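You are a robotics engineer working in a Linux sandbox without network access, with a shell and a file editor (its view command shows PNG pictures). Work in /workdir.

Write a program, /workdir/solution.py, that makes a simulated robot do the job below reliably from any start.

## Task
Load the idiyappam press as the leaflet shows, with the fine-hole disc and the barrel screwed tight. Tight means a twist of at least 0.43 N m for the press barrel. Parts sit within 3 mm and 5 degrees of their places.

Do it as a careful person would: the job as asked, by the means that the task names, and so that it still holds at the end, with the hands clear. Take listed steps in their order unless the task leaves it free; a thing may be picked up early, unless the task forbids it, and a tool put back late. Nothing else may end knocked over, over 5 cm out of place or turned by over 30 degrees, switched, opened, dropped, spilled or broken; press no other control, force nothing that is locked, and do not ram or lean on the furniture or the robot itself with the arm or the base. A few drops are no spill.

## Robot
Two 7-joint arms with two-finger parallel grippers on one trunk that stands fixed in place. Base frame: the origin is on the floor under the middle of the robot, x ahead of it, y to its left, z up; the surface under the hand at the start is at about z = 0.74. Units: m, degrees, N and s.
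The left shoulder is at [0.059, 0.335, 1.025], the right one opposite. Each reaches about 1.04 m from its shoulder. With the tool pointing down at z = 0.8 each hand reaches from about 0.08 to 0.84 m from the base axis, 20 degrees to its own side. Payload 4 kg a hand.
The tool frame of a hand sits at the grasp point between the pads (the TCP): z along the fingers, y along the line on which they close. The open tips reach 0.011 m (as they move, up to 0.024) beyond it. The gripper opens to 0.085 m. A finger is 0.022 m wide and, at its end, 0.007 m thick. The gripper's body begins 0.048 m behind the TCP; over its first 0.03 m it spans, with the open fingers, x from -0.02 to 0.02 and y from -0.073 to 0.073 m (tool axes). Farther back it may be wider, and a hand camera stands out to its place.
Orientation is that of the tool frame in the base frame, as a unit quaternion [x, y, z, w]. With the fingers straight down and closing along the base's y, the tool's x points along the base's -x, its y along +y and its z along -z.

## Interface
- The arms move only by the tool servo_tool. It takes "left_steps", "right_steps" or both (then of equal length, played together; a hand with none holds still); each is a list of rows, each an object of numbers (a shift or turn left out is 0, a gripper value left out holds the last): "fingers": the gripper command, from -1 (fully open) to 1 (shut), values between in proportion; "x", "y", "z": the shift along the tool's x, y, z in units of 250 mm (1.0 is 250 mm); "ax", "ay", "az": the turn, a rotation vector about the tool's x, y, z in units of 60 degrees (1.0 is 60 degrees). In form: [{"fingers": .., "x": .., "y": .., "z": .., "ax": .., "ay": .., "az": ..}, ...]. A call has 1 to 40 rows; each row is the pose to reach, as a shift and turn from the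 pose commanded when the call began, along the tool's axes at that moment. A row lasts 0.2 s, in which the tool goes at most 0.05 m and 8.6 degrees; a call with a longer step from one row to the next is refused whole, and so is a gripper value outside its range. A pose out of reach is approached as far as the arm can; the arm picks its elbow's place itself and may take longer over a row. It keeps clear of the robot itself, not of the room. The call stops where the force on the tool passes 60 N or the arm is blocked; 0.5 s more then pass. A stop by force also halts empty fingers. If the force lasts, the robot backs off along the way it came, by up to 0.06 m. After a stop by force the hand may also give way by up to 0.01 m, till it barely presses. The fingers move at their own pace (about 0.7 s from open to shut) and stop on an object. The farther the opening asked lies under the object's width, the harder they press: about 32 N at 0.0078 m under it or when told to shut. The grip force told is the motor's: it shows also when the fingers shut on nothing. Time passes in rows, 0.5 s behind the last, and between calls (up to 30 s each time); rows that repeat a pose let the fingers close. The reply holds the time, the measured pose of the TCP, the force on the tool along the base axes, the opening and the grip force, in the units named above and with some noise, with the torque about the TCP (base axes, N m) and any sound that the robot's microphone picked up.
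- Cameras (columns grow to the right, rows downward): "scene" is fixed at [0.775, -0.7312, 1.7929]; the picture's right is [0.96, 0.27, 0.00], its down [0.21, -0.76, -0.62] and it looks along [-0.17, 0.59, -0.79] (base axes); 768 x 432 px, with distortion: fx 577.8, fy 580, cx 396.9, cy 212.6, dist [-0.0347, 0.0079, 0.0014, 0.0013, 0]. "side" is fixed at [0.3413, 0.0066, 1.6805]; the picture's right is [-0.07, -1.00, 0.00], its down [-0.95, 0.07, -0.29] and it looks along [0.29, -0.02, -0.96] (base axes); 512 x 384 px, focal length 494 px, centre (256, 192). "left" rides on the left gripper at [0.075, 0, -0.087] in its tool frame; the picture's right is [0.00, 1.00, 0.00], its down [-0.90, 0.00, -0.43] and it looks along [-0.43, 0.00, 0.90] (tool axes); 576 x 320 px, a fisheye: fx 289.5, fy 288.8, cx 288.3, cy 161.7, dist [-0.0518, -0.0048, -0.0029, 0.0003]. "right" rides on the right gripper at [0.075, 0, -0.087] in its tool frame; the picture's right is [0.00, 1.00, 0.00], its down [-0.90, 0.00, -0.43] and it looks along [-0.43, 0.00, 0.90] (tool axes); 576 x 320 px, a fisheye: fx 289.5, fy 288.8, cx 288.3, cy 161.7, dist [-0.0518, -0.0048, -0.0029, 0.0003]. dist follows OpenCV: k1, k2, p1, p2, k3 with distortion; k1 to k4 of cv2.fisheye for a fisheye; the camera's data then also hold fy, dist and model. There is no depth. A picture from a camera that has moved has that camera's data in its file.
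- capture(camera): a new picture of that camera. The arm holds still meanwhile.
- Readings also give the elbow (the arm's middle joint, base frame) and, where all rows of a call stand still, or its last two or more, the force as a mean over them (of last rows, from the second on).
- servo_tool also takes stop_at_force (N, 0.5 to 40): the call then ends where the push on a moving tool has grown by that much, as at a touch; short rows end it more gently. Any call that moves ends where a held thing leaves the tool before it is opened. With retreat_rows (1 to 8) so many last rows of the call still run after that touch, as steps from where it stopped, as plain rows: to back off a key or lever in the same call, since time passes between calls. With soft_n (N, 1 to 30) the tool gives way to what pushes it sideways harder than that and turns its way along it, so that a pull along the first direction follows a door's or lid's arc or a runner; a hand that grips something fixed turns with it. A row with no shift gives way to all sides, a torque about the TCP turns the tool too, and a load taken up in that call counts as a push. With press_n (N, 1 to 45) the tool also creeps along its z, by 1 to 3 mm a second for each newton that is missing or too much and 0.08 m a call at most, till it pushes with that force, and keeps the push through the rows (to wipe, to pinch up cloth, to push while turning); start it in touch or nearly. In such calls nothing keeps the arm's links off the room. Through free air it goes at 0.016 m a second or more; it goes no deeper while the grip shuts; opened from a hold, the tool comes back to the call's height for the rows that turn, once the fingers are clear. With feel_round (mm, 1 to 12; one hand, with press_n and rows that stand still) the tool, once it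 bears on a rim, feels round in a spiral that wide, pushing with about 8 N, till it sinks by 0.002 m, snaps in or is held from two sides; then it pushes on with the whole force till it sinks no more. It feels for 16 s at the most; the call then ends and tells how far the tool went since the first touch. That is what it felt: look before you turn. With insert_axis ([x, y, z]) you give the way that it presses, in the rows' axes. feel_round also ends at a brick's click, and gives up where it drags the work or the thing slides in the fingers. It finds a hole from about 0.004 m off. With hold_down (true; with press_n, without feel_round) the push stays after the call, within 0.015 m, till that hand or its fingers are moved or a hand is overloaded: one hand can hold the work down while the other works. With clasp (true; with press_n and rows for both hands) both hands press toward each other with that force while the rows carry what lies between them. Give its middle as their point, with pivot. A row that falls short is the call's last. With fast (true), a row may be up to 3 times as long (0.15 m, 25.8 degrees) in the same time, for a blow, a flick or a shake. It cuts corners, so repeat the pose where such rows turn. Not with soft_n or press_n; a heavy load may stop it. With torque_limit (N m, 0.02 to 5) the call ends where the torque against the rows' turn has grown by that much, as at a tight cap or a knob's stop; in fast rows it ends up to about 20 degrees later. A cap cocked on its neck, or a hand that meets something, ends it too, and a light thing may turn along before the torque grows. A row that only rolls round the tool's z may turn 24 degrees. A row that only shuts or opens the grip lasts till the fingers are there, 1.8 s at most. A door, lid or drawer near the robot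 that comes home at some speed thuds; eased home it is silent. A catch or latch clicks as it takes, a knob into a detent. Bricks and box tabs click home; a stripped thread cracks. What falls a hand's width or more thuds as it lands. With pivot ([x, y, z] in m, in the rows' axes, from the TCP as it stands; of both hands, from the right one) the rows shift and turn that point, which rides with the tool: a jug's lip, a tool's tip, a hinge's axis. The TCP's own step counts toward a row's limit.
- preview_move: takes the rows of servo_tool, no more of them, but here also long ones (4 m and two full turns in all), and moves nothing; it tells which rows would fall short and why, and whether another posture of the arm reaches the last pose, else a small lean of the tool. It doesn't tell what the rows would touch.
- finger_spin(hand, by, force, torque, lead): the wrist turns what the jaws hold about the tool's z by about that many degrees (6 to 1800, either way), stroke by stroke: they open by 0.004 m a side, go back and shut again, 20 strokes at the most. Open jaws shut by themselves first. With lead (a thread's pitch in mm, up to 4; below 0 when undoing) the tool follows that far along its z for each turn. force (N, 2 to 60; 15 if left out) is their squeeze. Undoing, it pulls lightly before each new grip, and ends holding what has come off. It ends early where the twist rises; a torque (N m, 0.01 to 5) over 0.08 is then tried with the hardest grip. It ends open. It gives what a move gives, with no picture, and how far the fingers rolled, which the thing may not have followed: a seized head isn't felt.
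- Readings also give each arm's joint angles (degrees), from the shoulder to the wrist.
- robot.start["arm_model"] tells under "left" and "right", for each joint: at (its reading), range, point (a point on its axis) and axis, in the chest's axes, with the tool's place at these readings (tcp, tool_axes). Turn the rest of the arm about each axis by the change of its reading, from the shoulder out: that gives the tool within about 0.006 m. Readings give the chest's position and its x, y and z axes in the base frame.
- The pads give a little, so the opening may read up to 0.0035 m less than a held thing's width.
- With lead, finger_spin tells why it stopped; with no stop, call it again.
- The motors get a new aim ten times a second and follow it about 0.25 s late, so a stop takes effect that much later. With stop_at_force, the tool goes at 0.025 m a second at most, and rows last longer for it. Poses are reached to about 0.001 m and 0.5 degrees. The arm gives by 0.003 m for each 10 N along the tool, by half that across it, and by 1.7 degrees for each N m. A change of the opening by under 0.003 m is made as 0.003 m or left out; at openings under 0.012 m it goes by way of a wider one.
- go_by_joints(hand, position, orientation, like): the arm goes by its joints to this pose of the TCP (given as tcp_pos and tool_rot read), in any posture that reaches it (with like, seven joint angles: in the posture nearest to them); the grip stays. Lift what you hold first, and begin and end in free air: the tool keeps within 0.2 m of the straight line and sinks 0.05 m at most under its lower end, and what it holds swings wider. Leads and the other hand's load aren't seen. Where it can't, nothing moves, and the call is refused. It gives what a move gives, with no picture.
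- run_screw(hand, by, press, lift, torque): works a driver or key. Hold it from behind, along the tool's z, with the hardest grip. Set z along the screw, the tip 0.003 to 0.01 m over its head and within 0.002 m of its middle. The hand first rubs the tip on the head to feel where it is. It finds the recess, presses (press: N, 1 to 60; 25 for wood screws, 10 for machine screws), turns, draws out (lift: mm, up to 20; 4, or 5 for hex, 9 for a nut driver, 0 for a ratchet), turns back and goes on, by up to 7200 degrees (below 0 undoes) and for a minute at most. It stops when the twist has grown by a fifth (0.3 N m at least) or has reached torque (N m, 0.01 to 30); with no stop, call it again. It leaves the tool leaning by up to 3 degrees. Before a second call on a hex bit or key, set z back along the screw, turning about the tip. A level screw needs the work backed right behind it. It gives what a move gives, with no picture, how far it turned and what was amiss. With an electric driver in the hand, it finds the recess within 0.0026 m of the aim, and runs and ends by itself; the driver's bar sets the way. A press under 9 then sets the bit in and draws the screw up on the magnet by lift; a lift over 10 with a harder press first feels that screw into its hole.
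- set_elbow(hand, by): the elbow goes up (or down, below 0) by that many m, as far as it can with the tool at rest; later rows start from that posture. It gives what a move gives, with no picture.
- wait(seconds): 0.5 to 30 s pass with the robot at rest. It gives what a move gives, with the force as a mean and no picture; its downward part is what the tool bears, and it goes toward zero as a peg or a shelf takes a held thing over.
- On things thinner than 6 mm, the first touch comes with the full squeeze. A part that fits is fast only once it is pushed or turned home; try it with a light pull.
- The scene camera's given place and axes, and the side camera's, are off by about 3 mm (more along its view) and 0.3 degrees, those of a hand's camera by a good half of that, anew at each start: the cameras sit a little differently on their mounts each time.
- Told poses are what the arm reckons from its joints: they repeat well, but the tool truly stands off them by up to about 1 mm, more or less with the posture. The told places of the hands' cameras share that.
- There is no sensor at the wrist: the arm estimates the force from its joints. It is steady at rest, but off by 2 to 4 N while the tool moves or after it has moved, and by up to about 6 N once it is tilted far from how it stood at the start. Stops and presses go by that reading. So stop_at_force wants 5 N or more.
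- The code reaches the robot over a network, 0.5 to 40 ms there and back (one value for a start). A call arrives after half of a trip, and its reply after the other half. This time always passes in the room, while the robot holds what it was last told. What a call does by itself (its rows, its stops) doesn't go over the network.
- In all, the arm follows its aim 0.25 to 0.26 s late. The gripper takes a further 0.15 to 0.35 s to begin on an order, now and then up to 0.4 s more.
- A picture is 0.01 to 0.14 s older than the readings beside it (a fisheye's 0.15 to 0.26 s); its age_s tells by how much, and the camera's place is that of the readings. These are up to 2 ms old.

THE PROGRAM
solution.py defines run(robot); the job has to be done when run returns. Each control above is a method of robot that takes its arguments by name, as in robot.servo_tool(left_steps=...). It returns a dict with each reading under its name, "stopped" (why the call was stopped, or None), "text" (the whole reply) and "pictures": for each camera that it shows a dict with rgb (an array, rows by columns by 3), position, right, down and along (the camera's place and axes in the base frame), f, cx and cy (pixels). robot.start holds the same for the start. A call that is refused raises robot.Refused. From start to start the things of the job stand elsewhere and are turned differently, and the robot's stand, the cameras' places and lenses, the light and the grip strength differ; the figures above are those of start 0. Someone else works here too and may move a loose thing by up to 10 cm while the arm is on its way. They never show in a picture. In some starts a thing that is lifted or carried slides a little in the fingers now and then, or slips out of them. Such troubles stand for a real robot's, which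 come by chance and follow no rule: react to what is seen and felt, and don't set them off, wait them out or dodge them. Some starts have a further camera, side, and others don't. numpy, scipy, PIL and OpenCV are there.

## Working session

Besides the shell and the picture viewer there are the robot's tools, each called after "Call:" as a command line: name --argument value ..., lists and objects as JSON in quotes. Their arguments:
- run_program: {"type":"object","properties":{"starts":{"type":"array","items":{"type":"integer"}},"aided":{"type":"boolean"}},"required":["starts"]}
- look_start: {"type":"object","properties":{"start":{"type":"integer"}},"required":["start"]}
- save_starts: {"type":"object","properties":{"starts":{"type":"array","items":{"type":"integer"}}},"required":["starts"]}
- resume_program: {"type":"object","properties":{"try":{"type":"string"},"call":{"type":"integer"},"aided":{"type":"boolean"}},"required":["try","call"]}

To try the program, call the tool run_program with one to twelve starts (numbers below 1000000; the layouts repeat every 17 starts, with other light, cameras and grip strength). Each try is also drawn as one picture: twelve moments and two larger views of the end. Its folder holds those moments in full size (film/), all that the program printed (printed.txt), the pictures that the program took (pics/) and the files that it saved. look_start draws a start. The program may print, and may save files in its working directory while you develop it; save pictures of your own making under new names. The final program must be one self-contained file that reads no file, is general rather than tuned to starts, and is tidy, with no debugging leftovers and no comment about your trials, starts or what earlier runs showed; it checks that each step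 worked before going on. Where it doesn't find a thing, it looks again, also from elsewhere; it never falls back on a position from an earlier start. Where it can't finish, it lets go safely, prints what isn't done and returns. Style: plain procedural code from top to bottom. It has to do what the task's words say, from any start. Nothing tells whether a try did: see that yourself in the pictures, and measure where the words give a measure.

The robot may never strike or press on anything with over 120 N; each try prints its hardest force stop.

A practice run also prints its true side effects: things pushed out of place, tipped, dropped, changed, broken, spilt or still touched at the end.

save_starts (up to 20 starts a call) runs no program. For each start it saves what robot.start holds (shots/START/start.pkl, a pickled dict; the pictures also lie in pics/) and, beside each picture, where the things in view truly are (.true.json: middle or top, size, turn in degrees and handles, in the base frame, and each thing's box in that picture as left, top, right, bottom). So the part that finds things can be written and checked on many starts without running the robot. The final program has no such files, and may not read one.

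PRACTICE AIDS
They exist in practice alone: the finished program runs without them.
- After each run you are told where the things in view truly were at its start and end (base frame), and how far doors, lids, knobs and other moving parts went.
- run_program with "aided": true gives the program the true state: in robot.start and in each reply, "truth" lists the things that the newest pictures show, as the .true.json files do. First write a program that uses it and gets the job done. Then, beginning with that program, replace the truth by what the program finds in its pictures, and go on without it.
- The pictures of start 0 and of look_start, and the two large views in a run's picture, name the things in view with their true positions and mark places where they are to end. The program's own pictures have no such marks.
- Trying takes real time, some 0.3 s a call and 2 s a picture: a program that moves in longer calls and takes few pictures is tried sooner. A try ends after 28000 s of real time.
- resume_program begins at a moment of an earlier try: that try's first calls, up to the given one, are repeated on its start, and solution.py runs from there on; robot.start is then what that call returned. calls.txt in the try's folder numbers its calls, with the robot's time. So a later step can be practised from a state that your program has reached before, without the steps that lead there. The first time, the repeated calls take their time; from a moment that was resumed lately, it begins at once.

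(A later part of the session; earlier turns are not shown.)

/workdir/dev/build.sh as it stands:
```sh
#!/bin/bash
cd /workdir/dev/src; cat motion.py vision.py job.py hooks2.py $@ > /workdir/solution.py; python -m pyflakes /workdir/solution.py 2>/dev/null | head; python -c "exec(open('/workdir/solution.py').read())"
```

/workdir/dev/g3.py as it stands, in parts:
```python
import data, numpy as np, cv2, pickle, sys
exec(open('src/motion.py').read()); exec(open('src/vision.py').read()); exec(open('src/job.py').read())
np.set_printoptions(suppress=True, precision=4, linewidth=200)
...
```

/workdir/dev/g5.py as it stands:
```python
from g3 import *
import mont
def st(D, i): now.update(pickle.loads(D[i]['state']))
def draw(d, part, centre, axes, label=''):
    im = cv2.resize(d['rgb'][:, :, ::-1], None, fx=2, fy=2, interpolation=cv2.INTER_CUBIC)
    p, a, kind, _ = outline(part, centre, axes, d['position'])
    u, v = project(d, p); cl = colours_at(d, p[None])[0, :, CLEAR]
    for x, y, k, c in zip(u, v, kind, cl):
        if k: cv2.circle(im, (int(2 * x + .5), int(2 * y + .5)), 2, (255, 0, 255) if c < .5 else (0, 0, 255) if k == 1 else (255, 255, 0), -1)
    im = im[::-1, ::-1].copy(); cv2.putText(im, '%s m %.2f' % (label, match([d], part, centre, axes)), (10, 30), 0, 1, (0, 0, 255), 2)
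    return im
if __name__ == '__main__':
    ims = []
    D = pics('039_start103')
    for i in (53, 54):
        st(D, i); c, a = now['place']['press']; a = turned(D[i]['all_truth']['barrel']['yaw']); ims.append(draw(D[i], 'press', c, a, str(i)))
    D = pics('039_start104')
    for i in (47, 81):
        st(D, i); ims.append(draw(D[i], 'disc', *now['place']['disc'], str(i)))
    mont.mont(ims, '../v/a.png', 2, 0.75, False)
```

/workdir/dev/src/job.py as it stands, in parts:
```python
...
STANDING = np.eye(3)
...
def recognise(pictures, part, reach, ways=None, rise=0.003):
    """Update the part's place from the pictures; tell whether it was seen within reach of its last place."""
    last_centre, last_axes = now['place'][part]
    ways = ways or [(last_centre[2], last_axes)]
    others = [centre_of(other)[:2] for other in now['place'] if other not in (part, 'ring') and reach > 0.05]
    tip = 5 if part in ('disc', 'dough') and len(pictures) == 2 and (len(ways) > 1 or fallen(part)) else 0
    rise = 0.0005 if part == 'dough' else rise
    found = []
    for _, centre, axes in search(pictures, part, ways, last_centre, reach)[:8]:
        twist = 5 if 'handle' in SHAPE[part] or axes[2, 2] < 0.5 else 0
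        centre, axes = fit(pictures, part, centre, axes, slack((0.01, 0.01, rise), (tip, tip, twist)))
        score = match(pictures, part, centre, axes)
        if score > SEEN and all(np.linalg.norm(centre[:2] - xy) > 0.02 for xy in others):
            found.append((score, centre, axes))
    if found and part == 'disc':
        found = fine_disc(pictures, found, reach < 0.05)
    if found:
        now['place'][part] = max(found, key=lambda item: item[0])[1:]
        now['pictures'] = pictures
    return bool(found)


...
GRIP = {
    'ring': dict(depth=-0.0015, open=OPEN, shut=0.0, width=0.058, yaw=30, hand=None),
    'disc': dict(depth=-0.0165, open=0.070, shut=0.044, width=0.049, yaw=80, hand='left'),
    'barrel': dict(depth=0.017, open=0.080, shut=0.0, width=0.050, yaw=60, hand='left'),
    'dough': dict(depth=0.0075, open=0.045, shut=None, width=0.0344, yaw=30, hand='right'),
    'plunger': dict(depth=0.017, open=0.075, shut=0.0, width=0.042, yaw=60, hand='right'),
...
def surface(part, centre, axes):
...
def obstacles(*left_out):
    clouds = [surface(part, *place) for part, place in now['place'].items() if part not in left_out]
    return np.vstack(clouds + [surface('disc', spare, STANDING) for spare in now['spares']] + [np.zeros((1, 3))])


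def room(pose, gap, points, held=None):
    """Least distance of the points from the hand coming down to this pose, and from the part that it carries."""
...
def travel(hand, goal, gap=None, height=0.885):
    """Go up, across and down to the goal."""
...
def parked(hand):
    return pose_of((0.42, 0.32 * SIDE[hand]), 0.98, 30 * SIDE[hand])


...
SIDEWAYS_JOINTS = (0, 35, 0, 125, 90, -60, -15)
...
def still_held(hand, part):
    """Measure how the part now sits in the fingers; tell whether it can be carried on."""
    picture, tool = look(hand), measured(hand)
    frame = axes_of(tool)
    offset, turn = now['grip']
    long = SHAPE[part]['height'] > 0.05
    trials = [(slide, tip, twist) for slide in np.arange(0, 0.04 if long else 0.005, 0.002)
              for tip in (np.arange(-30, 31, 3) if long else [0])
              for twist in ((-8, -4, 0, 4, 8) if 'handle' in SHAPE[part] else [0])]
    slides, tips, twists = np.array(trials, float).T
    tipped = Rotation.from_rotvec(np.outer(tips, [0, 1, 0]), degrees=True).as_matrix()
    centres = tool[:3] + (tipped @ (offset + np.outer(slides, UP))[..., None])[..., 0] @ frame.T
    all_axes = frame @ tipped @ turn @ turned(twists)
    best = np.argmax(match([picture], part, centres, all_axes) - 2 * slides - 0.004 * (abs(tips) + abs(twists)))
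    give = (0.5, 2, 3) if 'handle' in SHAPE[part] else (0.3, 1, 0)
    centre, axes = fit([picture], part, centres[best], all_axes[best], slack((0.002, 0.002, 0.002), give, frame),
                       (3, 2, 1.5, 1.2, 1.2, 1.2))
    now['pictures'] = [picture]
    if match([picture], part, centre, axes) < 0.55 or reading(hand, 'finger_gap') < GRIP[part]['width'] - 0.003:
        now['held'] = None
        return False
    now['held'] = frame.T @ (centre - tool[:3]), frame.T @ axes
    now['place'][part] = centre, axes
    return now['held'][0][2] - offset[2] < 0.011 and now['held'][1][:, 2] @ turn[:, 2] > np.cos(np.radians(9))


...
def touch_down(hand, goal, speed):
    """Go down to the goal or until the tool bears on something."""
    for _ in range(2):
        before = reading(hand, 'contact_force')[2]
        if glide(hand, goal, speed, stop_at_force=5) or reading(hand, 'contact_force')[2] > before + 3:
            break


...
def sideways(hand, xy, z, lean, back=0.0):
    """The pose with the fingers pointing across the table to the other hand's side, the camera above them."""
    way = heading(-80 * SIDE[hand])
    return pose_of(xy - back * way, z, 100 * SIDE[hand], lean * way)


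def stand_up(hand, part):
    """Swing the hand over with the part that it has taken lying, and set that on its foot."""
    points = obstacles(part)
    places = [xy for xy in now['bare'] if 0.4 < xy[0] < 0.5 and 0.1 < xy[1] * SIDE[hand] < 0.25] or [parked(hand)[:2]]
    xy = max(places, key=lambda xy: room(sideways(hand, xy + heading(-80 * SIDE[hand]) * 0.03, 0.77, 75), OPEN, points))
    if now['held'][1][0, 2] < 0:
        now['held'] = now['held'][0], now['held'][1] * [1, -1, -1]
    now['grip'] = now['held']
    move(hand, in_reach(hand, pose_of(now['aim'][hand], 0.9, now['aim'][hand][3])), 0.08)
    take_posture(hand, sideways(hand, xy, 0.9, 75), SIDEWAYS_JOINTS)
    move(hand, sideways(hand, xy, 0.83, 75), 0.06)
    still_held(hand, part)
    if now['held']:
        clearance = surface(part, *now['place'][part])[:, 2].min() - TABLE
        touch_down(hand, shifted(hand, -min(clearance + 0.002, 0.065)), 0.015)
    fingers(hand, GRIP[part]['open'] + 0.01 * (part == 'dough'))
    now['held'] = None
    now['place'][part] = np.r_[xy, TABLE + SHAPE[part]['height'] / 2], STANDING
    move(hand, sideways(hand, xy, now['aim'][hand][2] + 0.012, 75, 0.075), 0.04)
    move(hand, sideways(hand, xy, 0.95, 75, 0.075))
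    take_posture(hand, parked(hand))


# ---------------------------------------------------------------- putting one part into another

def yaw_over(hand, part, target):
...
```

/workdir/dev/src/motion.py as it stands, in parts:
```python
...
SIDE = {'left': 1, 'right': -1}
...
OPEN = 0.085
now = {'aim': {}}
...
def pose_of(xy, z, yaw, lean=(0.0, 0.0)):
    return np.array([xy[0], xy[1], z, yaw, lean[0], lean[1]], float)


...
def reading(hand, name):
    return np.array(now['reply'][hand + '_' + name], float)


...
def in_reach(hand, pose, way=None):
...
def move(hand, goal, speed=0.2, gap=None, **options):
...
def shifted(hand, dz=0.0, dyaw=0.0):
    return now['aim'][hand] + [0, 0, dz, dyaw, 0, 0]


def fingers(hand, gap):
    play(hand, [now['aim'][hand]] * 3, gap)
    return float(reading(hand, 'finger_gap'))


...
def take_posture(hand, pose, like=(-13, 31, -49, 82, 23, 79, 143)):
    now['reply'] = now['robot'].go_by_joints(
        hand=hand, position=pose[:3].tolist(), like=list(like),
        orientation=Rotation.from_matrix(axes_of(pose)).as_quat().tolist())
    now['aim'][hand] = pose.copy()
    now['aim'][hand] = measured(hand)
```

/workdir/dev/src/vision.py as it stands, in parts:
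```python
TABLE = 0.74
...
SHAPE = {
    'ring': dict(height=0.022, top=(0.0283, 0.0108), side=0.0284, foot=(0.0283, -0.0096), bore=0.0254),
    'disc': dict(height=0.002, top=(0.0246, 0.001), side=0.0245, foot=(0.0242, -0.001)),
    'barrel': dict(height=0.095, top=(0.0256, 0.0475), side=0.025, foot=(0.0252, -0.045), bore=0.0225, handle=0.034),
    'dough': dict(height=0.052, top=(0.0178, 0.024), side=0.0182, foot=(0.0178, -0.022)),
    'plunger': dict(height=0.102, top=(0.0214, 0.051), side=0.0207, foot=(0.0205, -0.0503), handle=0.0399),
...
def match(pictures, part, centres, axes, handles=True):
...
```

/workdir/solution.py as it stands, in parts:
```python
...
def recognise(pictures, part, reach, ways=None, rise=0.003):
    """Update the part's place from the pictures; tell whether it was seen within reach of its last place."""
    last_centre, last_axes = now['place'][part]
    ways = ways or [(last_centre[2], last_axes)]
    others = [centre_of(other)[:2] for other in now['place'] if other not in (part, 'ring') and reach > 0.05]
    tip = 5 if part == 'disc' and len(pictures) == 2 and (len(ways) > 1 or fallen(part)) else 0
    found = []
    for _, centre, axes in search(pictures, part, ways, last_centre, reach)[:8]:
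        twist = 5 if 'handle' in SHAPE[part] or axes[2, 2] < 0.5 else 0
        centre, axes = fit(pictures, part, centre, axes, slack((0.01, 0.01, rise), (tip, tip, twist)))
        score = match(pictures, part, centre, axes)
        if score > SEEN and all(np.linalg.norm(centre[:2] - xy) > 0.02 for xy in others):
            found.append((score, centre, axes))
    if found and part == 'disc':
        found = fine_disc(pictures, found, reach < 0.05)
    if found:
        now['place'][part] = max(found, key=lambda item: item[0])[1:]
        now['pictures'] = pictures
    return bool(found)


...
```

```bash
cd /workdir/dev && python - <<'EOF'
j = open('src/job.py').read()
j = j.replace("tip = 5 if part in ('disc', 'dough') and len(pictures)", "tip = 5 if part == 'disc' and len(pictures)")
j = j.replace("""    if match([picture], part, centre, axes) < 0.55 or reading(hand, 'finger_gap') < GRIP[part]['width'] - 0.003:
""", """    least = 0.35 if part == 'dough' else 0.55
    if match([picture], part, centre, axes) < least or reading(hand, 'finger_gap') < GRIP[part]['width'] - 0.003:
""")
old = j[j.index("def stand_up(hand, part):"):j.index("# ---------------------------------------------------------------- putting one part into another")]
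new = '''def stand_up(hand, part):
    """Swing the hand over with the part that it has taken lying, and set that on its foot."""
    points, lean = obstacles(part), 78 if part == 'dough' else 84
    places = [xy for xy in now['bare'] if 0.4 < xy[0] < 0.5 and 0.1 < xy[1] * SIDE[hand] < 0.25] or [parked(hand)[:2]]
    xy = max(places, key=lambda xy: room(sideways(hand, xy, 0.77, lean, -0.03), OPEN, points))
    if now['held'][1][0, 2] < 0:
        now['held'] = now['held'][0], now['held'][1] * [1, -1, -1]
    now['grip'] = now['held']
    move(hand, in_reach(hand, pose_of(now['aim'][hand], 0.89, now['aim'][hand][3])), 0.08)
    travel(hand, pose_of(parked(hand), 0.93, parked(hand)[3]), height=0.83)
    take_posture(hand, sideways(hand, xy, 0.93, lean), SIDEWAYS_JOINTS)
    move(hand, sideways(hand, xy, 0.83, lean), 0.06)
    still_held(hand, part)
    if now['held']:
        clearance = surface(part, *now['place'][part])[:, 2].min() - TABLE
        touch_down(hand, shifted(hand, -min(clearance + 0.002, 0.065)), 0.015)
    fingers(hand, GRIP[part]['open'] + 0.01 * (part == 'dough'))
    now['held'] = None
    now['place'][part] = np.r_[xy, TABLE + SHAPE[part]['height'] / 2], STANDING
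    move(hand, sideways(hand, xy, now['aim'][hand][2] + 0.005, lean, 0.11), 0.04)
    move(hand, sideways(hand, xy, 0.97, lean, 0.11))
    take_posture(hand, parked(hand))


'''
j = j.replace(old, new)
open('src/job.py', 'w').write(j)
EOF
python g9.py 040_start109 035_start14 | grep -E "^H|==" ; sed -i "s/^PARTS = .*/PARTS = ['dough', 'barrel', 'plunger']/" src/exp.py; ./build.sh exp.py
```

```text
== 040_start109
H45 True 0.87 [ 0.  -0.3 -0.8] tilt 1/0
H46 True 0.87 [ 0.5 -1.  -1.6] tilt 2/0
H47 True 0.83 [ 0.3  0.8 -0.9] tilt 2/2
H48 True 0.80 [ 0.1  0.8 -0.1] tilt 1/0
H53 True 0.97 [-0.2 -0.6  0. ] tilt 88/94
H54 False -0.12 LOST 94
H63 True 0.96 [0.1 0.1 1.8] tilt 89/94
H64 False 0.01 LOST 86
H69 True 1.00 [-0.3  0.1  2.4] tilt 89/86
H70 False -0.01 LOST 180
H75 True 0.83 [ 0.1 -0.  -1.1] tilt 2/180
H76 True 0.81 [-0.8  0.2  0.8] tilt 0/179
H77 True 0.77 [-0.7  1.2  2. ] tilt 0/179
H78 True 0.78 [-0.7  0.7  0.9] tilt 0/179
H79 True 0.79 [-1.   0.7  1.2] tilt 0/179
== 035_start14
H6 False 0.00 LOST 0
H7 False 0.45 [ 36.6 187.1 -26.1] tilt 3/0
H8 False 0.43 [  1.2 173.7 -31.6] tilt 3/0
H9 False 0.46 [-41.7 156.2 -26.1] tilt 1/0
H10 False 0.44 [-79.  143.4 -30.3] tilt 3/0
H11 False 0.44 [-125.7  124.5  -22.2] tilt 6/0
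H12 False 0.46 [-165.8  109.4  -21.3] tilt 6/0
H13 False 0.46 [-205.7   94.4  -21.5] tilt 5/0
H27 False 0.00 LOST 0
H28 False 0.00 LOST 0
H29 False 0.00 LOST 0
H30 False 0.00 LOST 0
H31 False 0.00 LOST 0
H32 False 0.00 LOST 0
H33 False 0.00 LOST 0
H34 False 0.00 LOST 0
H35 False 0.00 LOST 0
H36 False 0.00 LOST 0
H40 False 0.51 [ 95.4 406.7 -11.4] tilt 7/0
H41 False 0.49 [ 95.6 407.8   7.1] tilt 5/0
H42 False 0.47 [ 81.3 383.    8. ] tilt 5/0
H43 False 0.00 LOST 0
H44 False 0.00 LOST 0
H45 False 0.00 LOST 0
H46 False 0.00 LOST 0
H47 False 0.00 LOST 0
H48 False 0.00 LOST 0
H49 False 0.00 LOST 0
H50 False 0.00 LOST 0
H51 False 0.31 LOST 0
H52 False 0.65 LOST 0
H53 False 0.76 LOST 0
H54 False 0.83 LOST 0
H55 False 0.92 LOST 0
```

Call:
run_program --starts '[111,112,113,114,115,116]' --aided true

```text
start 111: the program ran to its end; ended at 485 s after 349 calls; force stops 0; side effects: none; picture: runs/041_start111/film.png
truly, at the start (base frame, m): press ring middle [0.652, 0.045, 0.751], turned -77.0 degrees; fine-hole disc middle [0.608, 0.253, 0.757], turned -86.0 degrees; dough roll middle [0.612, -0.15, 0.77], turned -102.0 degrees; press plunger middle [0.702, -0.209, 0.795], turned -102.0 degrees; press barrel middle [0.712, 0.261, 0.791], turned -86.0 degrees; star disc middle [0.602, 0.323, 0.757], turned -86.0 degrees; slot disc middle [0.613, 0.183, 0.757], turned -86.0 degrees; blue tray middle [0.662, 0.257, 0.748], turned -86.0 degrees; green tray middle [0.658, -0.2, 0.745], turned -102.0 degrees
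truly, at the end (base frame, m): press ring middle [0.45, 0.0, 0.751], turned -74.0 degrees; fine-hole disc middle [0.59, 0.22, 0.745], turned -62.0 degrees; dough roll middle [0.411, -0.235, 0.766], turned 141.0 degrees; press plunger middle [0.493, -0.216, 0.761], turned 121.0 degrees; press barrel middle [0.647, 0.311, 0.769], turned -2.0 degrees; star disc middle [0.616, 0.316, 0.757], turned -80.0 degrees; slot disc middle [0.611, 0.181, 0.757], turned -86.0 degrees; blue tray middle [0.664, 0.256, 0.748], turned -85.0 degrees; green tray middle [0.668, -0.2, 0.745], turned -102.0 degrees
  ['the left upper arm leant on something, up to 6 N']
   399.9 L travel<clear_hands<experiment [0.6198 0.2638 0.885 ] [29.2  0.   0. ] err [0.1 0.8 0. ] [ 0.  -0.   0.1] gap 0.0669 0.1 F [0.3, 1.6, -0.8] Mz -0.04 E [0.37 0.42 1.3 ] [-15  50 -46  73  36  71 120]   ['the left upper arm leant on something, up to 13 N']
 434.5 call 316 put_down right plunger from experiment
== DROPPED [('plunger', [0.479, -0.074, 0.761], -85.0, 90)]
 437.1 call 319 hunt right plunger from experiment
seen [ 0.4789 -0.0701  0.7534] 90
 457.2 call 333 stand_up right plunger from pick<experiment
== FAILED plunger it found no way there; nothing moved
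 465.1 call 337 put_down right plunger from clear_hands<experiment
   472.9 R put_down<clear_hands<experiment [ 0.4442 -0.124   0.804 ] [-30.  -86.9  86.2] err [  0.4 -38.8  30.8] [  0.3  17.8 -16.6] gap 0.041 19.7 F [3.0, -0.1, -2.6] Mz 0.26 E [ 0.45 -0.48  1.  ] [-20  94 -39  57 -23 110 148]  STOP stopped in row 14 (right hand): the arm was blocked; the commanded pose is now the measured one ['the right forearm leant on something, up to 49 N']
   473.8 R touch_down<lower<lower<put_down [ 0.4445 -0.128   0.7879] [-29.7 -85.   84.6] err [  3.1 -35.2  48.9] [  0.4  15.7 -14.7] gap 0.041 19.8 F [1.8, 0.3, 0.1] Mz 0.06 E [ 0.45 -0.48  1.  ] [-20  94 -39  56 -24 110 148] {'stop_at_force': 5} STOP stopped in row 3 (right hand): the arm was blocked; the commanded pose is now the measured one ['the right forearm leant on something, up to 31 N']
   474.8 R touch_down<lower<lower<put_down [ 0.4451 -0.128   0.7883] [-29.6 -85.1  84.6] err [  3.2 -35.5  51.4] [  0.7  15.6 -14.1] gap 0.041 19.8 F [1.7, 2.2, -0.9] Mz 0.27 E [ 0.45 -0.48  1.  ] [-21  94 -40  56 -24 110 149] {'stop_at_force': 5} STOP stopped in row 2 (right hand): the force on the tool changed by as much as was asked; the commanded pose now l ['the right forearm leant on something, up to 58 N']
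   476.5 R fingers<release<put_down<clear_hands [ 0.4483 -0.1635  0.8397] [-28.9 -69.5  70.5] err [ 0.  -0.8  0.8] [ 0.2 -0.6 -0.5] gap 0.0581 0.1 F [5.6, 0.7, -1.3] Mz 0.56 E [ 0.45 -0.48  1.  ] [-20  94 -40  55 -24 111 148]   ['the right forearm leant on something, up to 29 N']
   478.0 R release<put_down<clear_hands<experiment [ 0.4483 -0.1635  0.8847] [-28.9 -69.5  70.5] err [-0.5 -0.6 -2.3] [-0.3 -0.9 -0.1] gap 0.0581 0.1 F [4.2, 1.8, -1.9] Mz 0.45 E [ 0.45 -0.49  1.03] [-22  90 -41  60 -26 110 146]   ['the right forearm leant on something, up to 22 N']
END 485 s, 347 calls, 77 pictures

start 112: the program ran to its end; ended at 575 s after 410 calls; force stops 0; side effects: none; picture: runs/041_start112/film.png
truly, at the start (base frame, m): press ring middle [0.696, -0.036, 0.751], turned -84.0 degrees; fine-hole disc middle [0.658, 0.185, 0.757], turned -83.0 degrees; dough roll middle [0.668, -0.196, 0.77], turned -91.0 degrees; press plunger middle [0.767, -0.237, 0.795], turned -91.0 degrees; press barrel middle [0.762, 0.198, 0.791], turned -83.0 degrees; star disc middle [0.649, 0.254, 0.757], turned -83.0 degrees; slot disc middle [0.666, 0.115, 0.757], turned -83.0 degrees; blue tray middle [0.712, 0.192, 0.748], turned -83.0 degrees
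truly, at the end (base frame, m): press ring middle [0.446, 0.001, 0.751], turned -85.0 degrees; fine-hole disc middle [0.662, 0.183, 0.757], turned -83.0 degrees; dough roll middle [0.408, -0.236, 0.766], turned 141.0 degrees; press plunger middle [0.468, -0.327, 0.761], turned -57.0 degrees; press barrel middle [0.65, 0.02, 0.787], turned -79.0 degrees; star disc middle [0.653, 0.252, 0.757], turned -83.0 degrees; green tray middle [0.72, -0.235, 0.745], turned -90.0 degrees; slot disc middle [0.671, 0.113, 0.757], turned -83.0 degrees; blue tray middle [0.717, 0.19, 0.748], turned -83.0 degrees
er False [ 0.6649 -0.1508  0.7639] err [-8.1 -0.8 -1.1] foot err [-55.2  -3.8] yaw err -14.2 tilt 112.2/90 m 0.77 off [-10.7  -0.    9.5]
 377.4 call 298 hunt right plunger from pick<experiment
HELD 84 plunger False [ 0.6656 -0.1491  0.7633] err [-8.4 -0.1 -1.7] foot err [-55.6  -2.5] yaw err -11.8 tilt 112.2/90 m 0.76 off [-10.6  -0.2   9.3]
 405.2 call 316 hunt right plunger from pick<experiment
 431.6 call 333 stand_up right plunger from pick<experiment
   433.9 R stand_up<pick<experiment [ 0.6767 -0.15    0.89  ] [-179.2    0.     0. ] err [  0.3  -0.5 -17.5] [-0.2 -0.3 -0. ] gap 0.0 24.9 F [-0.5, 0.1, -1.4] Mz -0.09 E [ 0.37 -0.15  1.24] [ 31  58  42  53 -35  80   2]  STOP stopped in row 7 (right hand): the held thing left the tool; the commanded pose is now the measured one 
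LOST 90 plunger gap 0.0 {'centre': [0.678, -0.168, 0.765], 'tilt': 90}
 468.6 call 345 hunt right plunger from pick<experiment
 492.2 call 359 hunt right plunger from find<pick<experiment
 514.7 call 373 hunt right plunger from pick<experiment
 545.0 call 393 stand_up right plunger from pick<experiment
== FAILED plunger it found no way there; nothing moved
 555.2 call 398 put_down right plunger from clear_hands<experiment
   562.5 R shift_held<carry<put_down<clear_hands [ 0.645  -0.18    0.8077] [-30.  -49.8  88. ] err [-41.1 -26.   21.8] [ -0.    9.1 -15.7] gap 0.0412 35.4 F [1.8, 2.3, -2.4] Mz 0.47 E [ 0.45 -0.46  0.96] [-17  99 -54  17 -14 118 146]   ['right hand out of reach, approached as far as the arm can: row 11 (row 11: joint 6 at its end (1 is at the shoulder); short by 0.006 m and 2.0 degrees)']
   563.4 R shift_held<carry<put_down<clear_hands [ 0.645  -0.18    0.8077] [-30.  -49.8  88. ] err [-39.7 -25.8  21.8] [ -0.3   9.2 -15.6] gap 0.0412 34.9 F [2.3, 2.5, -2.2] Mz 0.55 E [ 0.45 -0.46  0.95] [-17 100 -60  15  -8 118 144]   ['right hand out of reach, approached as far as the arm can: row 1 (row 1: joint 6 at its end (1 is at the shoulder); short by 0.007 m and 2.0 degrees)']
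   564.4 R shift_held<carry<put_down<clear_hands [ 0.645  -0.18    0.8077] [-30.  -49.8  88. ] err [-35.2 -24.4  17.5] [ -2.   10.4 -12.5] gap 0.0412 35.0 F [1.2, 2.0, -2.5] Mz 0.34 E [ 0.45 -0.46  0.94] [-17 102 -66  14  -5 118 143]   ['right hand out of reach, approached as far as the arm can: row 2 (row 2: joint 6 at its end (1 is at the shoulder); short by 0.009 m and 4.0 degrees)']
LOST 105 plunger gap 0.0412 {'centre': [0.608, -0.189, 0.816], 'tilt': 31}
END 575 s, 409 calls, 106 pictures

start 113: the program ran to its end; ended at 483 s after 349 calls; force stops 0; side effects: none; picture: runs/041_start113/film.png
truly, at the start (base frame, m): press ring middle [0.661, -0.079, 0.751], turned -104.0 degrees; fine-hole disc middle [0.6, 0.117, 0.757], turned -77.0 degrees; dough roll middle [0.607, -0.247, 0.77], turned -89.0 degrees; press plunger middle [0.708, -0.285, 0.795], turned -89.0 degrees; press barrel middle [0.702, 0.141, 0.791], turned -77.0 degrees; star disc middle [0.584, 0.185, 0.757], turned -77.0 degrees; slot disc middle [0.616, 0.049, 0.757], turned -77.0 degrees; blue tray middle [0.653, 0.129, 0.748], turned -77.0 degrees; green tray middle [0.663, -0.286, 0.745], turned -89.0 degrees
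truly, at the end (base frame, m): press ring middle [0.451, -0.039, 0.751], turned -105.0 degrees; fine-hole disc middle [0.631, 0.091, 0.752], turned -77.0 degrees; dough roll middle [0.409, -0.234, 0.766], turned 141.0 degrees; press plunger middle [0.594, -0.32, 0.765], turned 14.0 degrees; press barrel middle [0.566, 0.27, 0.77], turned 42.0 degrees; star disc middle [0.603, 0.178, 0.757], turned -81.0 degrees; green tray middle [0.666, -0.286, 0.745], turned -89.0 degrees; blue tray middle [0.666, 0.125, 0.748], turned -77.0 degrees; slot disc middle [0.629, 0.044, 0.757], turned -77.0 degrees
  ['right hand out of reach, approached as far as the arm can: row 2 (row 2: joint 6 at its end (1 is at the shoulder); short by 0.003 m and 2.0 degrees)']
   466.3 R touch_down<lower<lower<put_down [ 0.6338 -0.2825  0.773 ] [-33.4 -57.   95.9] err [-43.9  19.1  54. ] [ -2.2  19.5 -16.5] gap 0.0413 39.8 F [-3.5, -2.0, -4.7] Mz 0.03 E [ 0.42 -0.52  0.93] [-27 104 -77  22   6 117 140] {'stop_at_force': 5}  ['right hand out of reach, approached as far as the arm can: row 2 (row 2: joint 6 at its end (1 is at the shoulder); short by 0.004 m and 1.0 degrees)']
   471.9 R release<put_down<clear_hands<experiment [ 0.6338 -0.2825  0.818 ] [-33.4 -22.1  99.1] err [ 0.6  0.5 18.4] [ 2.1  1.6 -3.3] gap 0.0589 1.1 F [-4.1, -2.9, -1.8] Mz -0.07 E [ 0.4  -0.53  0.89] [-29 110 -91  18   6 113 154]  STOP stopped in row 8 (right hand): the arm was blocked (forearm on something outside); the commanded pose is now t ['right hand out of reach, approached as far as the arm can: row 7 (row 7: joint 6 at its end (1 is at the shoulder); short by 0.004 m and 1.0 degrees)', 'the right forearm leant on something, up to 46 N']
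   472.8 L travel<clear_hands<experiment [0.42 0.32 0.98] [30.  0.  0.] err [ 0.1 -0.1  0.5] [ 0.  -0.1 -0. ] gap 0.0659 0.1 F [-1.7, 0.8, -0.4] Mz -0.13 E [0.14 0.34 1.44] [ -6  12  -9 106   2  62 146]   ['the right forearm leant on something, up to 6 N']
   474.4 R fingers<clear_hands<experiment [ 0.6344 -0.282   0.8364] [-31.3 -20.5  95.8] err [-0.9 -0.2  0. ] [-0.   0.   0.1] gap 0.0752 1.3 F [-4.1, -3.1, -1.0] Mz -0.07 E [ 0.4  -0.53  0.89] [-29 110 -91  19   6 113 154]   ['the right forearm leant on something, up to 6 N']
   475.3 R clear_hands<experiment [ 0.6468 -0.3401  0.8281] [-31.3 -20.5  95.8] err [-11.2  51.    8.4] [ 0.2 -0.3  0. ] gap 0.0752 1.8 F [-3.8, -2.6, -2.8] Mz 0.07 E [ 0.41 -0.53  0.89] [-28 110 -91  14   6 116 154]  STOP stopped in row 3 (right hand): the arm was blocked (forearm on something outside); the commanded pose is now t ['right hand out of reach, approached as far as the arm can: row 2 (row 2: joint 6 at its end (1 is at the shoulder); short by 0.006 m and 0.0 degrees)', 'the right forearm leant on something, up to 24 N']
   478.7 R travel<clear_hands<experiment [ 0.6356 -0.2891  0.885 ] [-31.1   0.    0. ] err [ 0.4  0.7 -0.1] [-0.1  0.2  0.2] gap 0.0749 0.1 F [-1.0, -0.3, 0.0] Mz -0.01 E [ 0.38 -0.47  1.26] [-21  57 -59  70  47  77 115]   ['the right forearm leant on something, up to 6 N']
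END 483 s, 347 calls, 84 pictures

start 114: the program ran to its end; ended at 625 s after 435 calls; force stops 0; side effects: none; picture: runs/041_start114/film.png
truly, at the start (base frame, m): press ring middle [0.665, -0.065, 0.751], turned -92.0 degrees; fine-hole disc middle [0.602, 0.174, 0.757], turned -103.0 degrees; dough roll middle [0.582, -0.245, 0.77], turned -74.0 degrees; press plunger middle [0.689, -0.255, 0.795], turned -74.0 degrees; press barrel middle [0.705, 0.151, 0.791], turned -103.0 degrees; slot disc middle [0.587, 0.106, 0.757], turned -103.0 degrees; star disc middle [0.618, 0.243, 0.757], turned -103.0 degrees; blue tray middle [0.656, 0.162, 0.748], turned -103.0 degrees; green tray middle [0.646, -0.268, 0.745], turned -74.0 degrees
truly, at the end (base frame, m): press ring middle [0.45, 0.0, 0.751], turned -84.0 degrees; fine-hole disc middle [0.602, 0.169, 0.757], turned -104.0 degrees; dough roll middle [0.411, -0.238, 0.766], turned 123.0 degrees; press plunger middle [0.503, -0.207, 0.767], turned 71.0 degrees; press barrel middle [0.417, 0.258, 0.765], turned 129.0 degrees; star disc middle [0.62, 0.236, 0.757], turned -104.0 degrees; green tray middle [0.662, -0.271, 0.745], turned -77.0 degrees; slot disc middle [0.569, 0.081, 0.753], turned -107.0 degrees; blue tray middle [0.657, 0.154, 0.748], turned -104.0 degrees
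7]  STOP stopped in row 2 (right hand): the arm was blocked (forearm on something outside); the commanded pose is now t ['right hand out of reach, approached as far as the arm can: row 2 (row 2: joint 6 at its end (1 is at the shoulder); short by 0.006 m and 4.0 degrees)', 'the right forearm leant on something, up to 44 N']
   613.8 R touch_down<lower<lower<put_down [ 0.5848 -0.2422  0.8009] [-28.5 -67.1 113.3] err [-21.   19.9  57.2] [  1.   16.6 -24.7] gap 0.0412 34.8 F [3.2, -3.7, -4.2] Mz -0.24 E [ 0.42 -0.51  0.89] [-25 110 -86  28   2 118 138] {'stop_at_force': 5}  ['right hand out of reach, approached as far as the arm can: row 3 (row 3: joint 6 at its end (1 is at the shoulder); short by 0.004 m and 2.0 degrees)', 'the right forearm leant on something, up to 53 N']
   614.7 R touch_down<lower<lower<put_down [ 0.6023 -0.2584  0.7675] [-28.5 -79.2 131.7] err [-36.2  35.5  94.7] [  0.7  29.1 -41.9] gap 0.0412 34.9 F [3.6, -2.4, -4.2] Mz -0.18 E [ 0.42 -0.51  0.89] [-25 110 -86  28   1 117 138] {'stop_at_force': 5}  ['right hand out of reach, approached as far as the arm can: row 2 (row 2: joint 6 at its end (1 is at the shoulder); short by 0.004 m and 2.0 degrees)', 'the right forearm leant on something, up to 55 N']
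   616.2 R fingers<release<put_down<clear_hands [ 0.6023 -0.2584  0.7675] [-28.5 -79.2 131.7] err [-36.9  35.1  95.3] [  0.9  28.8 -41.9] gap 0.0588 0.3 F [3.4, -2.6, -3.0] Mz -0.26 E [ 0.42 -0.51  0.89] [-25 110 -86  28   1 118 138]   ['the right forearm leant on something, up to 65 N']
   617.0 R release<put_down<clear_hands<experiment [ 0.6023 -0.2584  0.8125] [-28.5 -44.6 136.6] err [-35.3  35.7  48.7] [  1.1  -5.4 -46.9] gap 0.0588 0.3 F [4.4, -2.3, -3.2] Mz -0.01 E [ 0.42 -0.51  0.89] [-25 110 -86  28   1 117 139]  STOP stopped in row 2 (right hand): the arm was blocked (forearm on something outside); the commanded pose is now t ['the right forearm leant on something, up to 65 N']
   617.9 L travel<clear_hands<experiment [0.42 0.32 0.98] [30.  0.  0.] err [0.5 0.9 0.3] [ 0.  -0.2 -0.3] gap 0.0664 0.1 F [0.4, 2.2, -1.7] Mz 0.13 E [0.14 0.33 1.44] [  4  11   3 107  -1  62 150]   ['the right forearm leant on something, up to 7 N']
   621.2 R travel<clear_hands<experiment [ 0.567  -0.2227  0.885 ] [-27.4   0.    0. ] err [ 0.1  0.1 -0.3] [-0.3 -0.3  0.2] gap 0.0585 0.0 F [0.8, -1.3, -0.7] Mz -0.06 E [ 0.37 -0.45  1.29] [-19  52 -61  84  46  72 105]   ['the right forearm leant on something, up to 5 N']
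END 625 s, 433 calls, 106 pictures

start 115: the program ran to its end; ended at 474 s after 351 calls; force stops 0; side effects: none; picture: runs/041_start115/film.png
truly, at the start (base frame, m): press ring middle [0.633, -0.03, 0.751], turned -75.0 degrees; fine-hole disc middle [0.604, 0.21, 0.757], turned -94.0 degrees; dough roll middle [0.607, -0.187, 0.77], turned -99.0 degrees; press plunger middle [0.699, -0.242, 0.795], turned -99.0 degrees; press barrel middle [0.709, 0.202, 0.791], turned -94.0 degrees; star disc middle [0.61, 0.28, 0.757], turned -94.0 degrees; slot disc middle [0.599, 0.14, 0.757], turned -94.0 degrees; blue tray middle [0.659, 0.206, 0.748], turned -94.0 degrees; green tray middle [0.655, -0.235, 0.745], turned -99.0 degrees
truly, at the end (base frame, m): press ring middle [0.362, 0.024, 0.751], turned -71.0 degrees; fine-hole disc middle [0.625, 0.209, 0.752], turned -92.0 degrees; dough roll middle [0.413, -0.232, 0.766], turned 15.0 degrees; press plunger middle [0.528, -0.215, 0.769], turned 50.0 degrees; press barrel middle [0.531, 0.234, 0.773], turned 87.0 degrees; star disc middle [0.604, 0.301, 0.753], turned -76.0 degrees; slot disc middle [0.61, 0.157, 0.753], turned -108.0 degrees; green tray middle [0.655, -0.235, 0.745], turned -99.0 degrees; blue tray middle [0.652, 0.203, 0.748], turned -95.0 degrees
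hort by 0.005 m and 2.0 degrees)']
   456.0 R touch_down<lower<lower<put_down [ 0.6369 -0.2285  0.7817] [-34.2 -54.3  95.8] err [-37.7  14.   43.2] [ -0.   13.6 -12.3] gap 0.0411 32.4 F [-0.8, -1.0, -2.5] Mz -0.52 E [ 0.44 -0.48  0.91] [-20 107 -81  16   4 118 140] {'stop_at_force': 5}  ['right hand out of reach, approached as far as the arm can: row 2 (row 2: joint 6 at its end (1 is at the shoulder); short by 0.005 m and 1.0 degrees)']
   457.5 R touch_down<lower<lower<put_down [ 0.6443 -0.2312  0.7726] [-34.2 -57.1  98.3] err [-41.8  12.3  48.5] [ -2.7  18.3 -12.7] gap 0.0411 32.3 F [-1.1, 0.5, -2.0] Mz -0.53 E [ 0.43 -0.48  0.88] [ -20  110 -100   16   20  118  136] {'stop_at_force': 5}  ['right hand out of reach, approached as far as the arm can: row 3 (row 3: joint 6 at its end (1 is at the shoulder); short by 0.003 m and 3.0 degrees)']
   462.3 R release<put_down<clear_hands<experiment [ 0.6443 -0.2312  0.8176] [-34.2 -22.6 104.5] err [-19.4   9.2  24.9] [ 2.3  5.  -6.9] gap 0.058 0.9 F [0.4, -1.0, -1.6] Mz -0.44 E [ 0.37 -0.55  0.85] [ -33  116 -104   40   19   96  148]  STOP stopped in row 5 (right hand): the arm was blocked (hand on something outside); the commanded pose is now the  ['the right forearm leant on something, up to 32 N']
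   463.2 L travel<clear_hands<experiment [0.42 0.32 0.98] [30.  0.  0.] err [-0.5 -0.6 -0.3] [-0.3  0.1  0.1] gap 0.0827 0.1 F [-0.1, 0.0, 0.7] Mz -0.18 E [0.14 0.36 1.44] [-14  12 -18 106   5  62 144]   ['the right forearm leant on something, up to 7 N']
   464.8 R fingers<clear_hands<experiment [ 0.6249 -0.222   0.8425] [-31.9 -17.6  97.6] err [ 0.2 -0.3  0.2] [ 0.2 -0.1  0.1] gap 0.0744 0.4 F [0.7, -1.3, -2.1] Mz -0.38 E [ 0.37 -0.55  0.85] [ -33  116 -104   40   19   96  148]   ['the right forearm leant on something, up to 9 N']
   465.9 R clear_hands<experiment [ 0.6354 -0.2803  0.8329] [-31.9 -17.6  97.6] err [-8.2 41.6 10.1] [ 0.9 -0.7 -0. ] gap 0.0744 0.9 F [0.0, -0.4, -2.5] Mz -0.31 E [ 0.38 -0.55  0.85] [ -33  115 -104   36   18  100  149]  STOP stopped in row 4 (right hand): the arm was blocked (forearm on something outside); the commanded pose is now t ['the right forearm leant on something, up to 32 N']
   469.3 R travel<clear_hands<experiment [ 0.6272 -0.2387  0.885 ] [-31.   0.   0.] err [ 0.1 -0.1  0.3] [ 0.1  0.2 -0.1] gap 0.0741 0.1 F [1.1, -0.2, -0.2] Mz 0.28 E [ 0.41 -0.46  1.22] [-19  63 -72  70  58  84 104]   ['the right forearm leant on something, up to 8 N']
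END 474 s, 349 calls, 77 pictures

start 116: the program ran to its end; ended at 472 s after 352 calls; force stops 0; side effects: none; picture: runs/041_start116/film.png
truly, at the start (base frame, m): press ring middle [0.694, 0.087, 0.751], turned -105.0 degrees; fine-hole disc middle [0.645, 0.326, 0.757], turned -97.0 degrees; dough roll middle [0.65, -0.096, 0.77], turned -81.0 degrees; press plunger middle [0.756, -0.12, 0.795], turned -81.0 degrees; press barrel middle [0.749, 0.313, 0.791], turned -97.0 degrees; slot disc middle [0.636, 0.257, 0.757], turned -97.0 degrees; star disc middle [0.654, 0.395, 0.757], turned -97.0 degrees; green tray middle [0.711, -0.127, 0.745], turned -81.0 degrees; blue tray middle [0.7, 0.319, 0.748], turned -97.0 degrees
truly, at the end (base frame, m): press ring middle [0.452, -0.001, 0.751], turned -105.0 degrees; fine-hole disc middle [0.661, 0.322, 0.757], turned -96.0 degrees; dough roll middle [0.408, -0.24, 0.766], turned -75.0 degrees; press plunger middle [0.614, -0.088, 0.77], turned 57.0 degrees; press barrel middle [0.495, 0.36, 0.765], turned 49.0 degrees; slot disc middle [0.653, 0.253, 0.757], turned -96.0 degrees; star disc middle [0.669, 0.392, 0.757], turned -96.0 degrees; blue tray middle [0.716, 0.316, 0.748], turned -96.0 degrees; green tray middle [0.711, -0.126, 0.745], turned -81.0 degrees
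45  -0.115   0.8224] [-30.5 -26.3 101.4] err [-29.1   2.9  18.4] [  0.1 -18.1 -13.2] gap 0.0587 0.1 F [-0.4, -0.2, -1.5] Mz -0.01 E [ 0.45 -0.39  0.89] [  -7  110 -100    8   12  117  139]  STOP stopped in row 1 (right hand): the arm was blocked (forearm on something outside); the commanded pose is now t ['the right forearm leant on something, up to 52 N']
   459.2 L travel<clear_hands<experiment [0.42 0.32 0.98] [30.  0.  0.] err [-0.5  0.2  0. ] [ 0.3 -0.1 -0.4] gap 0.0655 0.1 F [-1.3, -0.4, 0.0] Mz 0.04 E [0.14 0.36 1.44] [-13  12 -17 106   4  62 145]   ['the right forearm leant on something, up to 6 N']
   460.7 R fingers<clear_hands<experiment [ 0.6159 -0.1121  0.8408] [-30.5 -44.4  88.2] err [ 0.  -0.1  0.2] [0.  0.1 0.1] gap 0.0752 1.4 F [-1.2, 0.0, -2.2] Mz -0.11 E [ 0.45 -0.39  0.89] [  -7  110 -100    8   12  117  139]   ['the right forearm leant on something, up to 6 N']
   461.7 R clear_hands<experiment [ 0.6426 -0.1651  0.8317] [-30.5 -44.4  88.2] err [-24.6  45.9   9. ] [-0.2  0.5  0.3] gap 0.0752 1.1 F [-1.2, 1.4, -3.4] Mz -0.14 E [ 0.45 -0.39  0.89] [  -7  110 -100    6   12  118  140]   ['right hand out of reach, approached as far as the arm can: row 2 (row 2: joint 6 at its end (1 is at the shoulder); short by 0.009 m and 0.0 degrees)', 'the right forearm leant on something, up to 15 N']
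   462.4 R clear_hands<experiment [ 0.6426 -0.1651  0.8317] [-30.5 -44.4  88.2] err [-24.6  42.8   8.6] [-1.   1.3  0.4] gap 0.0752 0.8 F [-1.7, 2.1, -3.1] Mz -0.07 E [ 0.45 -0.4   0.89] [  -8  110 -100    9   12  116  139]   ['right hand out of reach, approached as far as the arm can: row 1 (row 1: joint 6 at its end (1 is at the shoulder); short by 0.006 m and 0.0 degrees)', 'the right forearm leant on something, up to 13 N']
   463.1 R clear_hands<experiment [ 0.6426 -0.1651  0.8317] [-30.5 -44.4  88.2] err [-23.5  40.    8.9] [-0.9  1.2  0.6] gap 0.0752 1.0 F [-1.9, 1.6, -2.2] Mz -0.17 E [ 0.45 -0.39  0.89] [  -7  110 -100    6   12  118  139]   ['right hand out of reach, approached as far as the arm can: row 1 (row 1: joint 6 at its end (1 is at the shoulder); short by 0.006 m and 0.0 degrees)', 'the right forearm leant on something, up to 19 N']
   466.5 R travel<clear_hands<experiment [ 0.6191 -0.1251  0.885 ] [-31.4   0.    0. ] err [-0.4 -0.5 -1. ] [-0.1  0.   0. ] gap 0.0747 0.0 F [0.8, -1.2, -0.9] Mz 0.11 E [ 0.44 -0.38  1.21] [ -6  65 -73  65  60  87  95]   ['the right forearm leant on something, up to 10 N']
END 472 s, 350 calls, 85 pictures
```

```bash
cd /workdir/dev && for s in 111 112 113 114 115 116; do echo "=== $s"; grep -E "^(LOST|== |seen| *[0-9.]+ call|HELD [0-9]+ [a-z]+ False)" ../runs/041_start$s/full.txt | cut -c1-150 | awk '/barrel|plunger/' | head -22; done
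```

```text
=== 111
HELD 48 barrel False [0.7131 0.2593 0.7902] err [ 0.1 -0.7 -1.8] foot err [ 0.3 -0.6] yaw err -0.1 tilt 0.3/0 m 0.96 off [-0.8 -1.2 50.1]
 308.0 call 227 put_down left barrel from experiment
== DROPPED [('barrel', [0.699, 0.243, 0.769], -111.0, 90)]
 310.6 call 230 hunt left barrel from experiment
 333.5 call 239 hunt left barrel from find<pick<experiment
 366.7 call 256 stand_up left barrel from pick<experiment
== FAILED barrel it found no way there; nothing moved
 373.5 call 260 put_down left barrel from clear_hands<experiment
 434.5 call 316 put_down right plunger from experiment
== DROPPED [('plunger', [0.479, -0.074, 0.761], -85.0, 90)]
 437.1 call 319 hunt right plunger from experiment
 457.2 call 333 stand_up right plunger from pick<experiment
== FAILED plunger it found no way there; nothing moved
 465.1 call 337 put_down right plunger from clear_hands<experiment
=== 112
HELD 48 barrel False [0.7659 0.1968 0.7907] err [ 0.9 -0.2 -1.3] foot err [ 1.9 -0.1] yaw err 0.2 tilt 1.2/1 m 0.95 off [-0.8 -0.4 53.5]
 263.3 call 200 put_down left barrel from experiment
== DROPPED [('barrel', [0.792, 0.184, 0.791], -80.0, 0)]
 266.1 call 203 hunt left barrel from experiment
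== PICKED [('barrel', [0.803, 0.182, 0.82], -79.0, 7)] 288
 287.7 call 220 put_down left barrel from experiment
 350.2 call 279 put_down right plunger from experiment
== DROPPED [('plunger', [0.673, -0.152, 0.765], -87.0, 90)]
 353.2 call 282 hunt right plunger from experiment
HELD 79 plunger False [ 0.6649 -0.1508  0.7639] err [-8.1 -0.8 -1.1] foot err [-55.2  -3.8] yaw err -14.2 tilt 112.2/90 m 0.77 off [-10.7  -0.    9.5]
 377.4 call 298 hunt right plunger from pick<experiment
HELD 84 plunger False [ 0.6656 -0.1491  0.7633] err [-8.4 -0.1 -1.7] foot err [-55.6  -2.5] yaw err -11.8 tilt 112.2/90 m 0.76 off [-10.6  -0.2   9.3]
 405.2 call 316 hunt right plunger from pick<experiment
 431.6 call 333 stand_up right plunger from pick<experiment
LOST 90 plunger gap 0.0 {'centre': [0.678, -0.168, 0.765], 'tilt': 90}
 468.6 call 345 hunt right plunger from pick<experiment
 492.2 call 359 hunt right plunger from find<pick<experiment
 514.7 call 373 hunt right plunger from pick<experiment
 545.0 call 393 stand_up right plunger from pick<experiment
== FAILED plunger it found no way there; nothing moved
 555.2 call 398 put_down right plunger from clear_hands<experiment
LOST 105 plunger gap 0.0412 {'centre': [0.608, -0.189, 0.816], 'tilt': 31}
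=== 113
 288.7 call 221 put_down left barrel from experiment
== DROPPED [('barrel', [0.565, 0.158, 0.771], 22.0, 87)]
 291.6 call 224 hunt left barrel from experiment
LOST 63 barrel gap 0.0493 {'centre': [0.568, 0.158, 0.781], 'tilt': 91}
 327.7 call 243 hunt left barrel from pick<experiment
 363.9 call 262 stand_up left barrel from pick<experiment
== FAILED barrel it found no way there; nothing moved
 377.1 call 268 put_down left barrel from clear_hands<experiment
LOST 69 barrel gap 0.0496 {'centre': [0.514, 0.222, 0.859], 'tilt': 40}
 417.3 call 299 put_down right plunger from experiment
== DROPPED [('plunger', [0.683, -0.204, 0.765], -80.0, 90)]
 420.0 call 302 hunt right plunger from experiment
 440.0 call 316 stand_up right plunger from pick<experiment
== FAILED plunger it found no way there; nothing moved
 448.4 call 320 put_down right plunger from clear_hands<experiment
=== 114
 261.7 call 201 put_down left barrel from experiment
== DROPPED [('barrel', [0.672, 0.114, 0.769], -53.0, 90)]
 265.0 call 204 hunt left barrel from experiment
 286.1 call 215 hunt left barrel from pick<experiment
LOST 61 barrel gap 0.0487 {'centre': [0.672, 0.114, 0.769], 'tilt': 90}
 323.1 call 236 hunt left barrel from pick<experiment
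 357.1 call 255 stand_up left barrel from pick<experiment
== FAILED barrel it found no way there; nothing moved
 369.7 call 261 put_down left barrel from clear_hands<experiment
LOST 69 barrel gap 0.0493 {'centre': [0.605, 0.146, 0.824], 'tilt': 31}
 427.7 call 309 put_down right plunger from experiment
== DROPPED [('plunger', [0.578, -0.19, 0.77], -177.0, 96)]
 430.5 call 312 hunt right plunger from experiment
HELD 84 plunger False [ 0.5775 -0.1853  0.7695] err [-0.5  4.7 -0.5] foot err [-3.  54.3] yaw err 1.6 tilt 103.2/97 m 0.82 off [-5.5  0.3  3.6]
 460.6 call 331 hunt right plunger from pick<experiment
HELD 89 plunger False [ 0.5781 -0.1844  0.7677] err [-0.9  6.6 -2.3] foot err [-4.5 55.7] yaw err 3.8 tilt 105.5/97 m 0.83 off [-7.1  0.3  5.5]
 494.2 call 352 hunt right plunger from pick<experiment
HELD 94 plunger False [ 0.5791 -0.1844  0.7656] err [-0.9  7.6 -4.4] foot err [-5.6 56.6] yaw err 4.1 tilt 104.9/97 m 0.80 off [-9.3  0.3  7.8]
 529.7 call 375 hunt right plunger from pick<experiment
HELD 99 plunger False [ 0.5786 -0.1866  0.7688] err [-1.4  5.4 -1.2] foot err [-7.5 54.2] yaw err 3.7 tilt 105.3/97 m 0.84 off [-7.3  1.   4.3]
 563.1 call 396 hunt right plunger from pick<experiment
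 592.4 call 415 stand_up right plunger from pick<experiment
=== 115
 295.5 call 226 put_down left barrel from experiment
== DROPPED [('barrel', [0.652, 0.215, 0.769], 17.0, 90)]
 298.3 call 229 hunt left barrel from experiment
 330.8 call 247 stand_up left barrel from pick<experiment
== FAILED barrel it found no way there; nothing moved
 344.7 call 254 put_down left barrel from clear_hands<experiment
HELD 60 barrel False [0.6024 0.2299 0.8303] err [-0.6 -1.1  0.3] foot err [32.3 15.9] yaw err -7.1 tilt 51.3/32 m 0.60 off [-9.2 -0.6  8.4]
 400.0 call 298 put_down right plunger from experiment
== DROPPED [('plunger', [0.673, -0.196, 0.765], -133.0, 90)]
 403.0 call 301 hunt right plunger from experiment
 424.5 call 316 stand_up right plunger from pick<experiment
== FAILED plunger it found no way there; nothing moved
 436.8 call 322 put_down right plunger from clear_hands<experiment
=== 116
 303.1 call 233 put_down left barrel from experiment
== DROPPED [('barrel', [0.54, 0.157, 0.765], -7.0, 90)]
 305.7 call 236 hunt left barrel from experiment
 333.6 call 253 stand_up left barrel from pick<experiment
== FAILED barrel it found no way there; nothing moved
 346.3 call 259 put_down left barrel from clear_hands<experiment
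LOST 66 barrel gap 0.0493 {'centre': [0.538, 0.171, 0.835], 'tilt': 33}
 395.0 call 296 put_down right plunger from experiment
== DROPPED [('plunger', [0.661, -0.074, 0.765], -127.0, 90)]
 397.8 call 299 hunt right plunger from experiment
 420.5 call 314 stand_up right plunger from pick<experiment
== FAILED plunger it found no way there; nothing moved
 434.2 call 321 put_down right plunger from clear_hands<experiment
```

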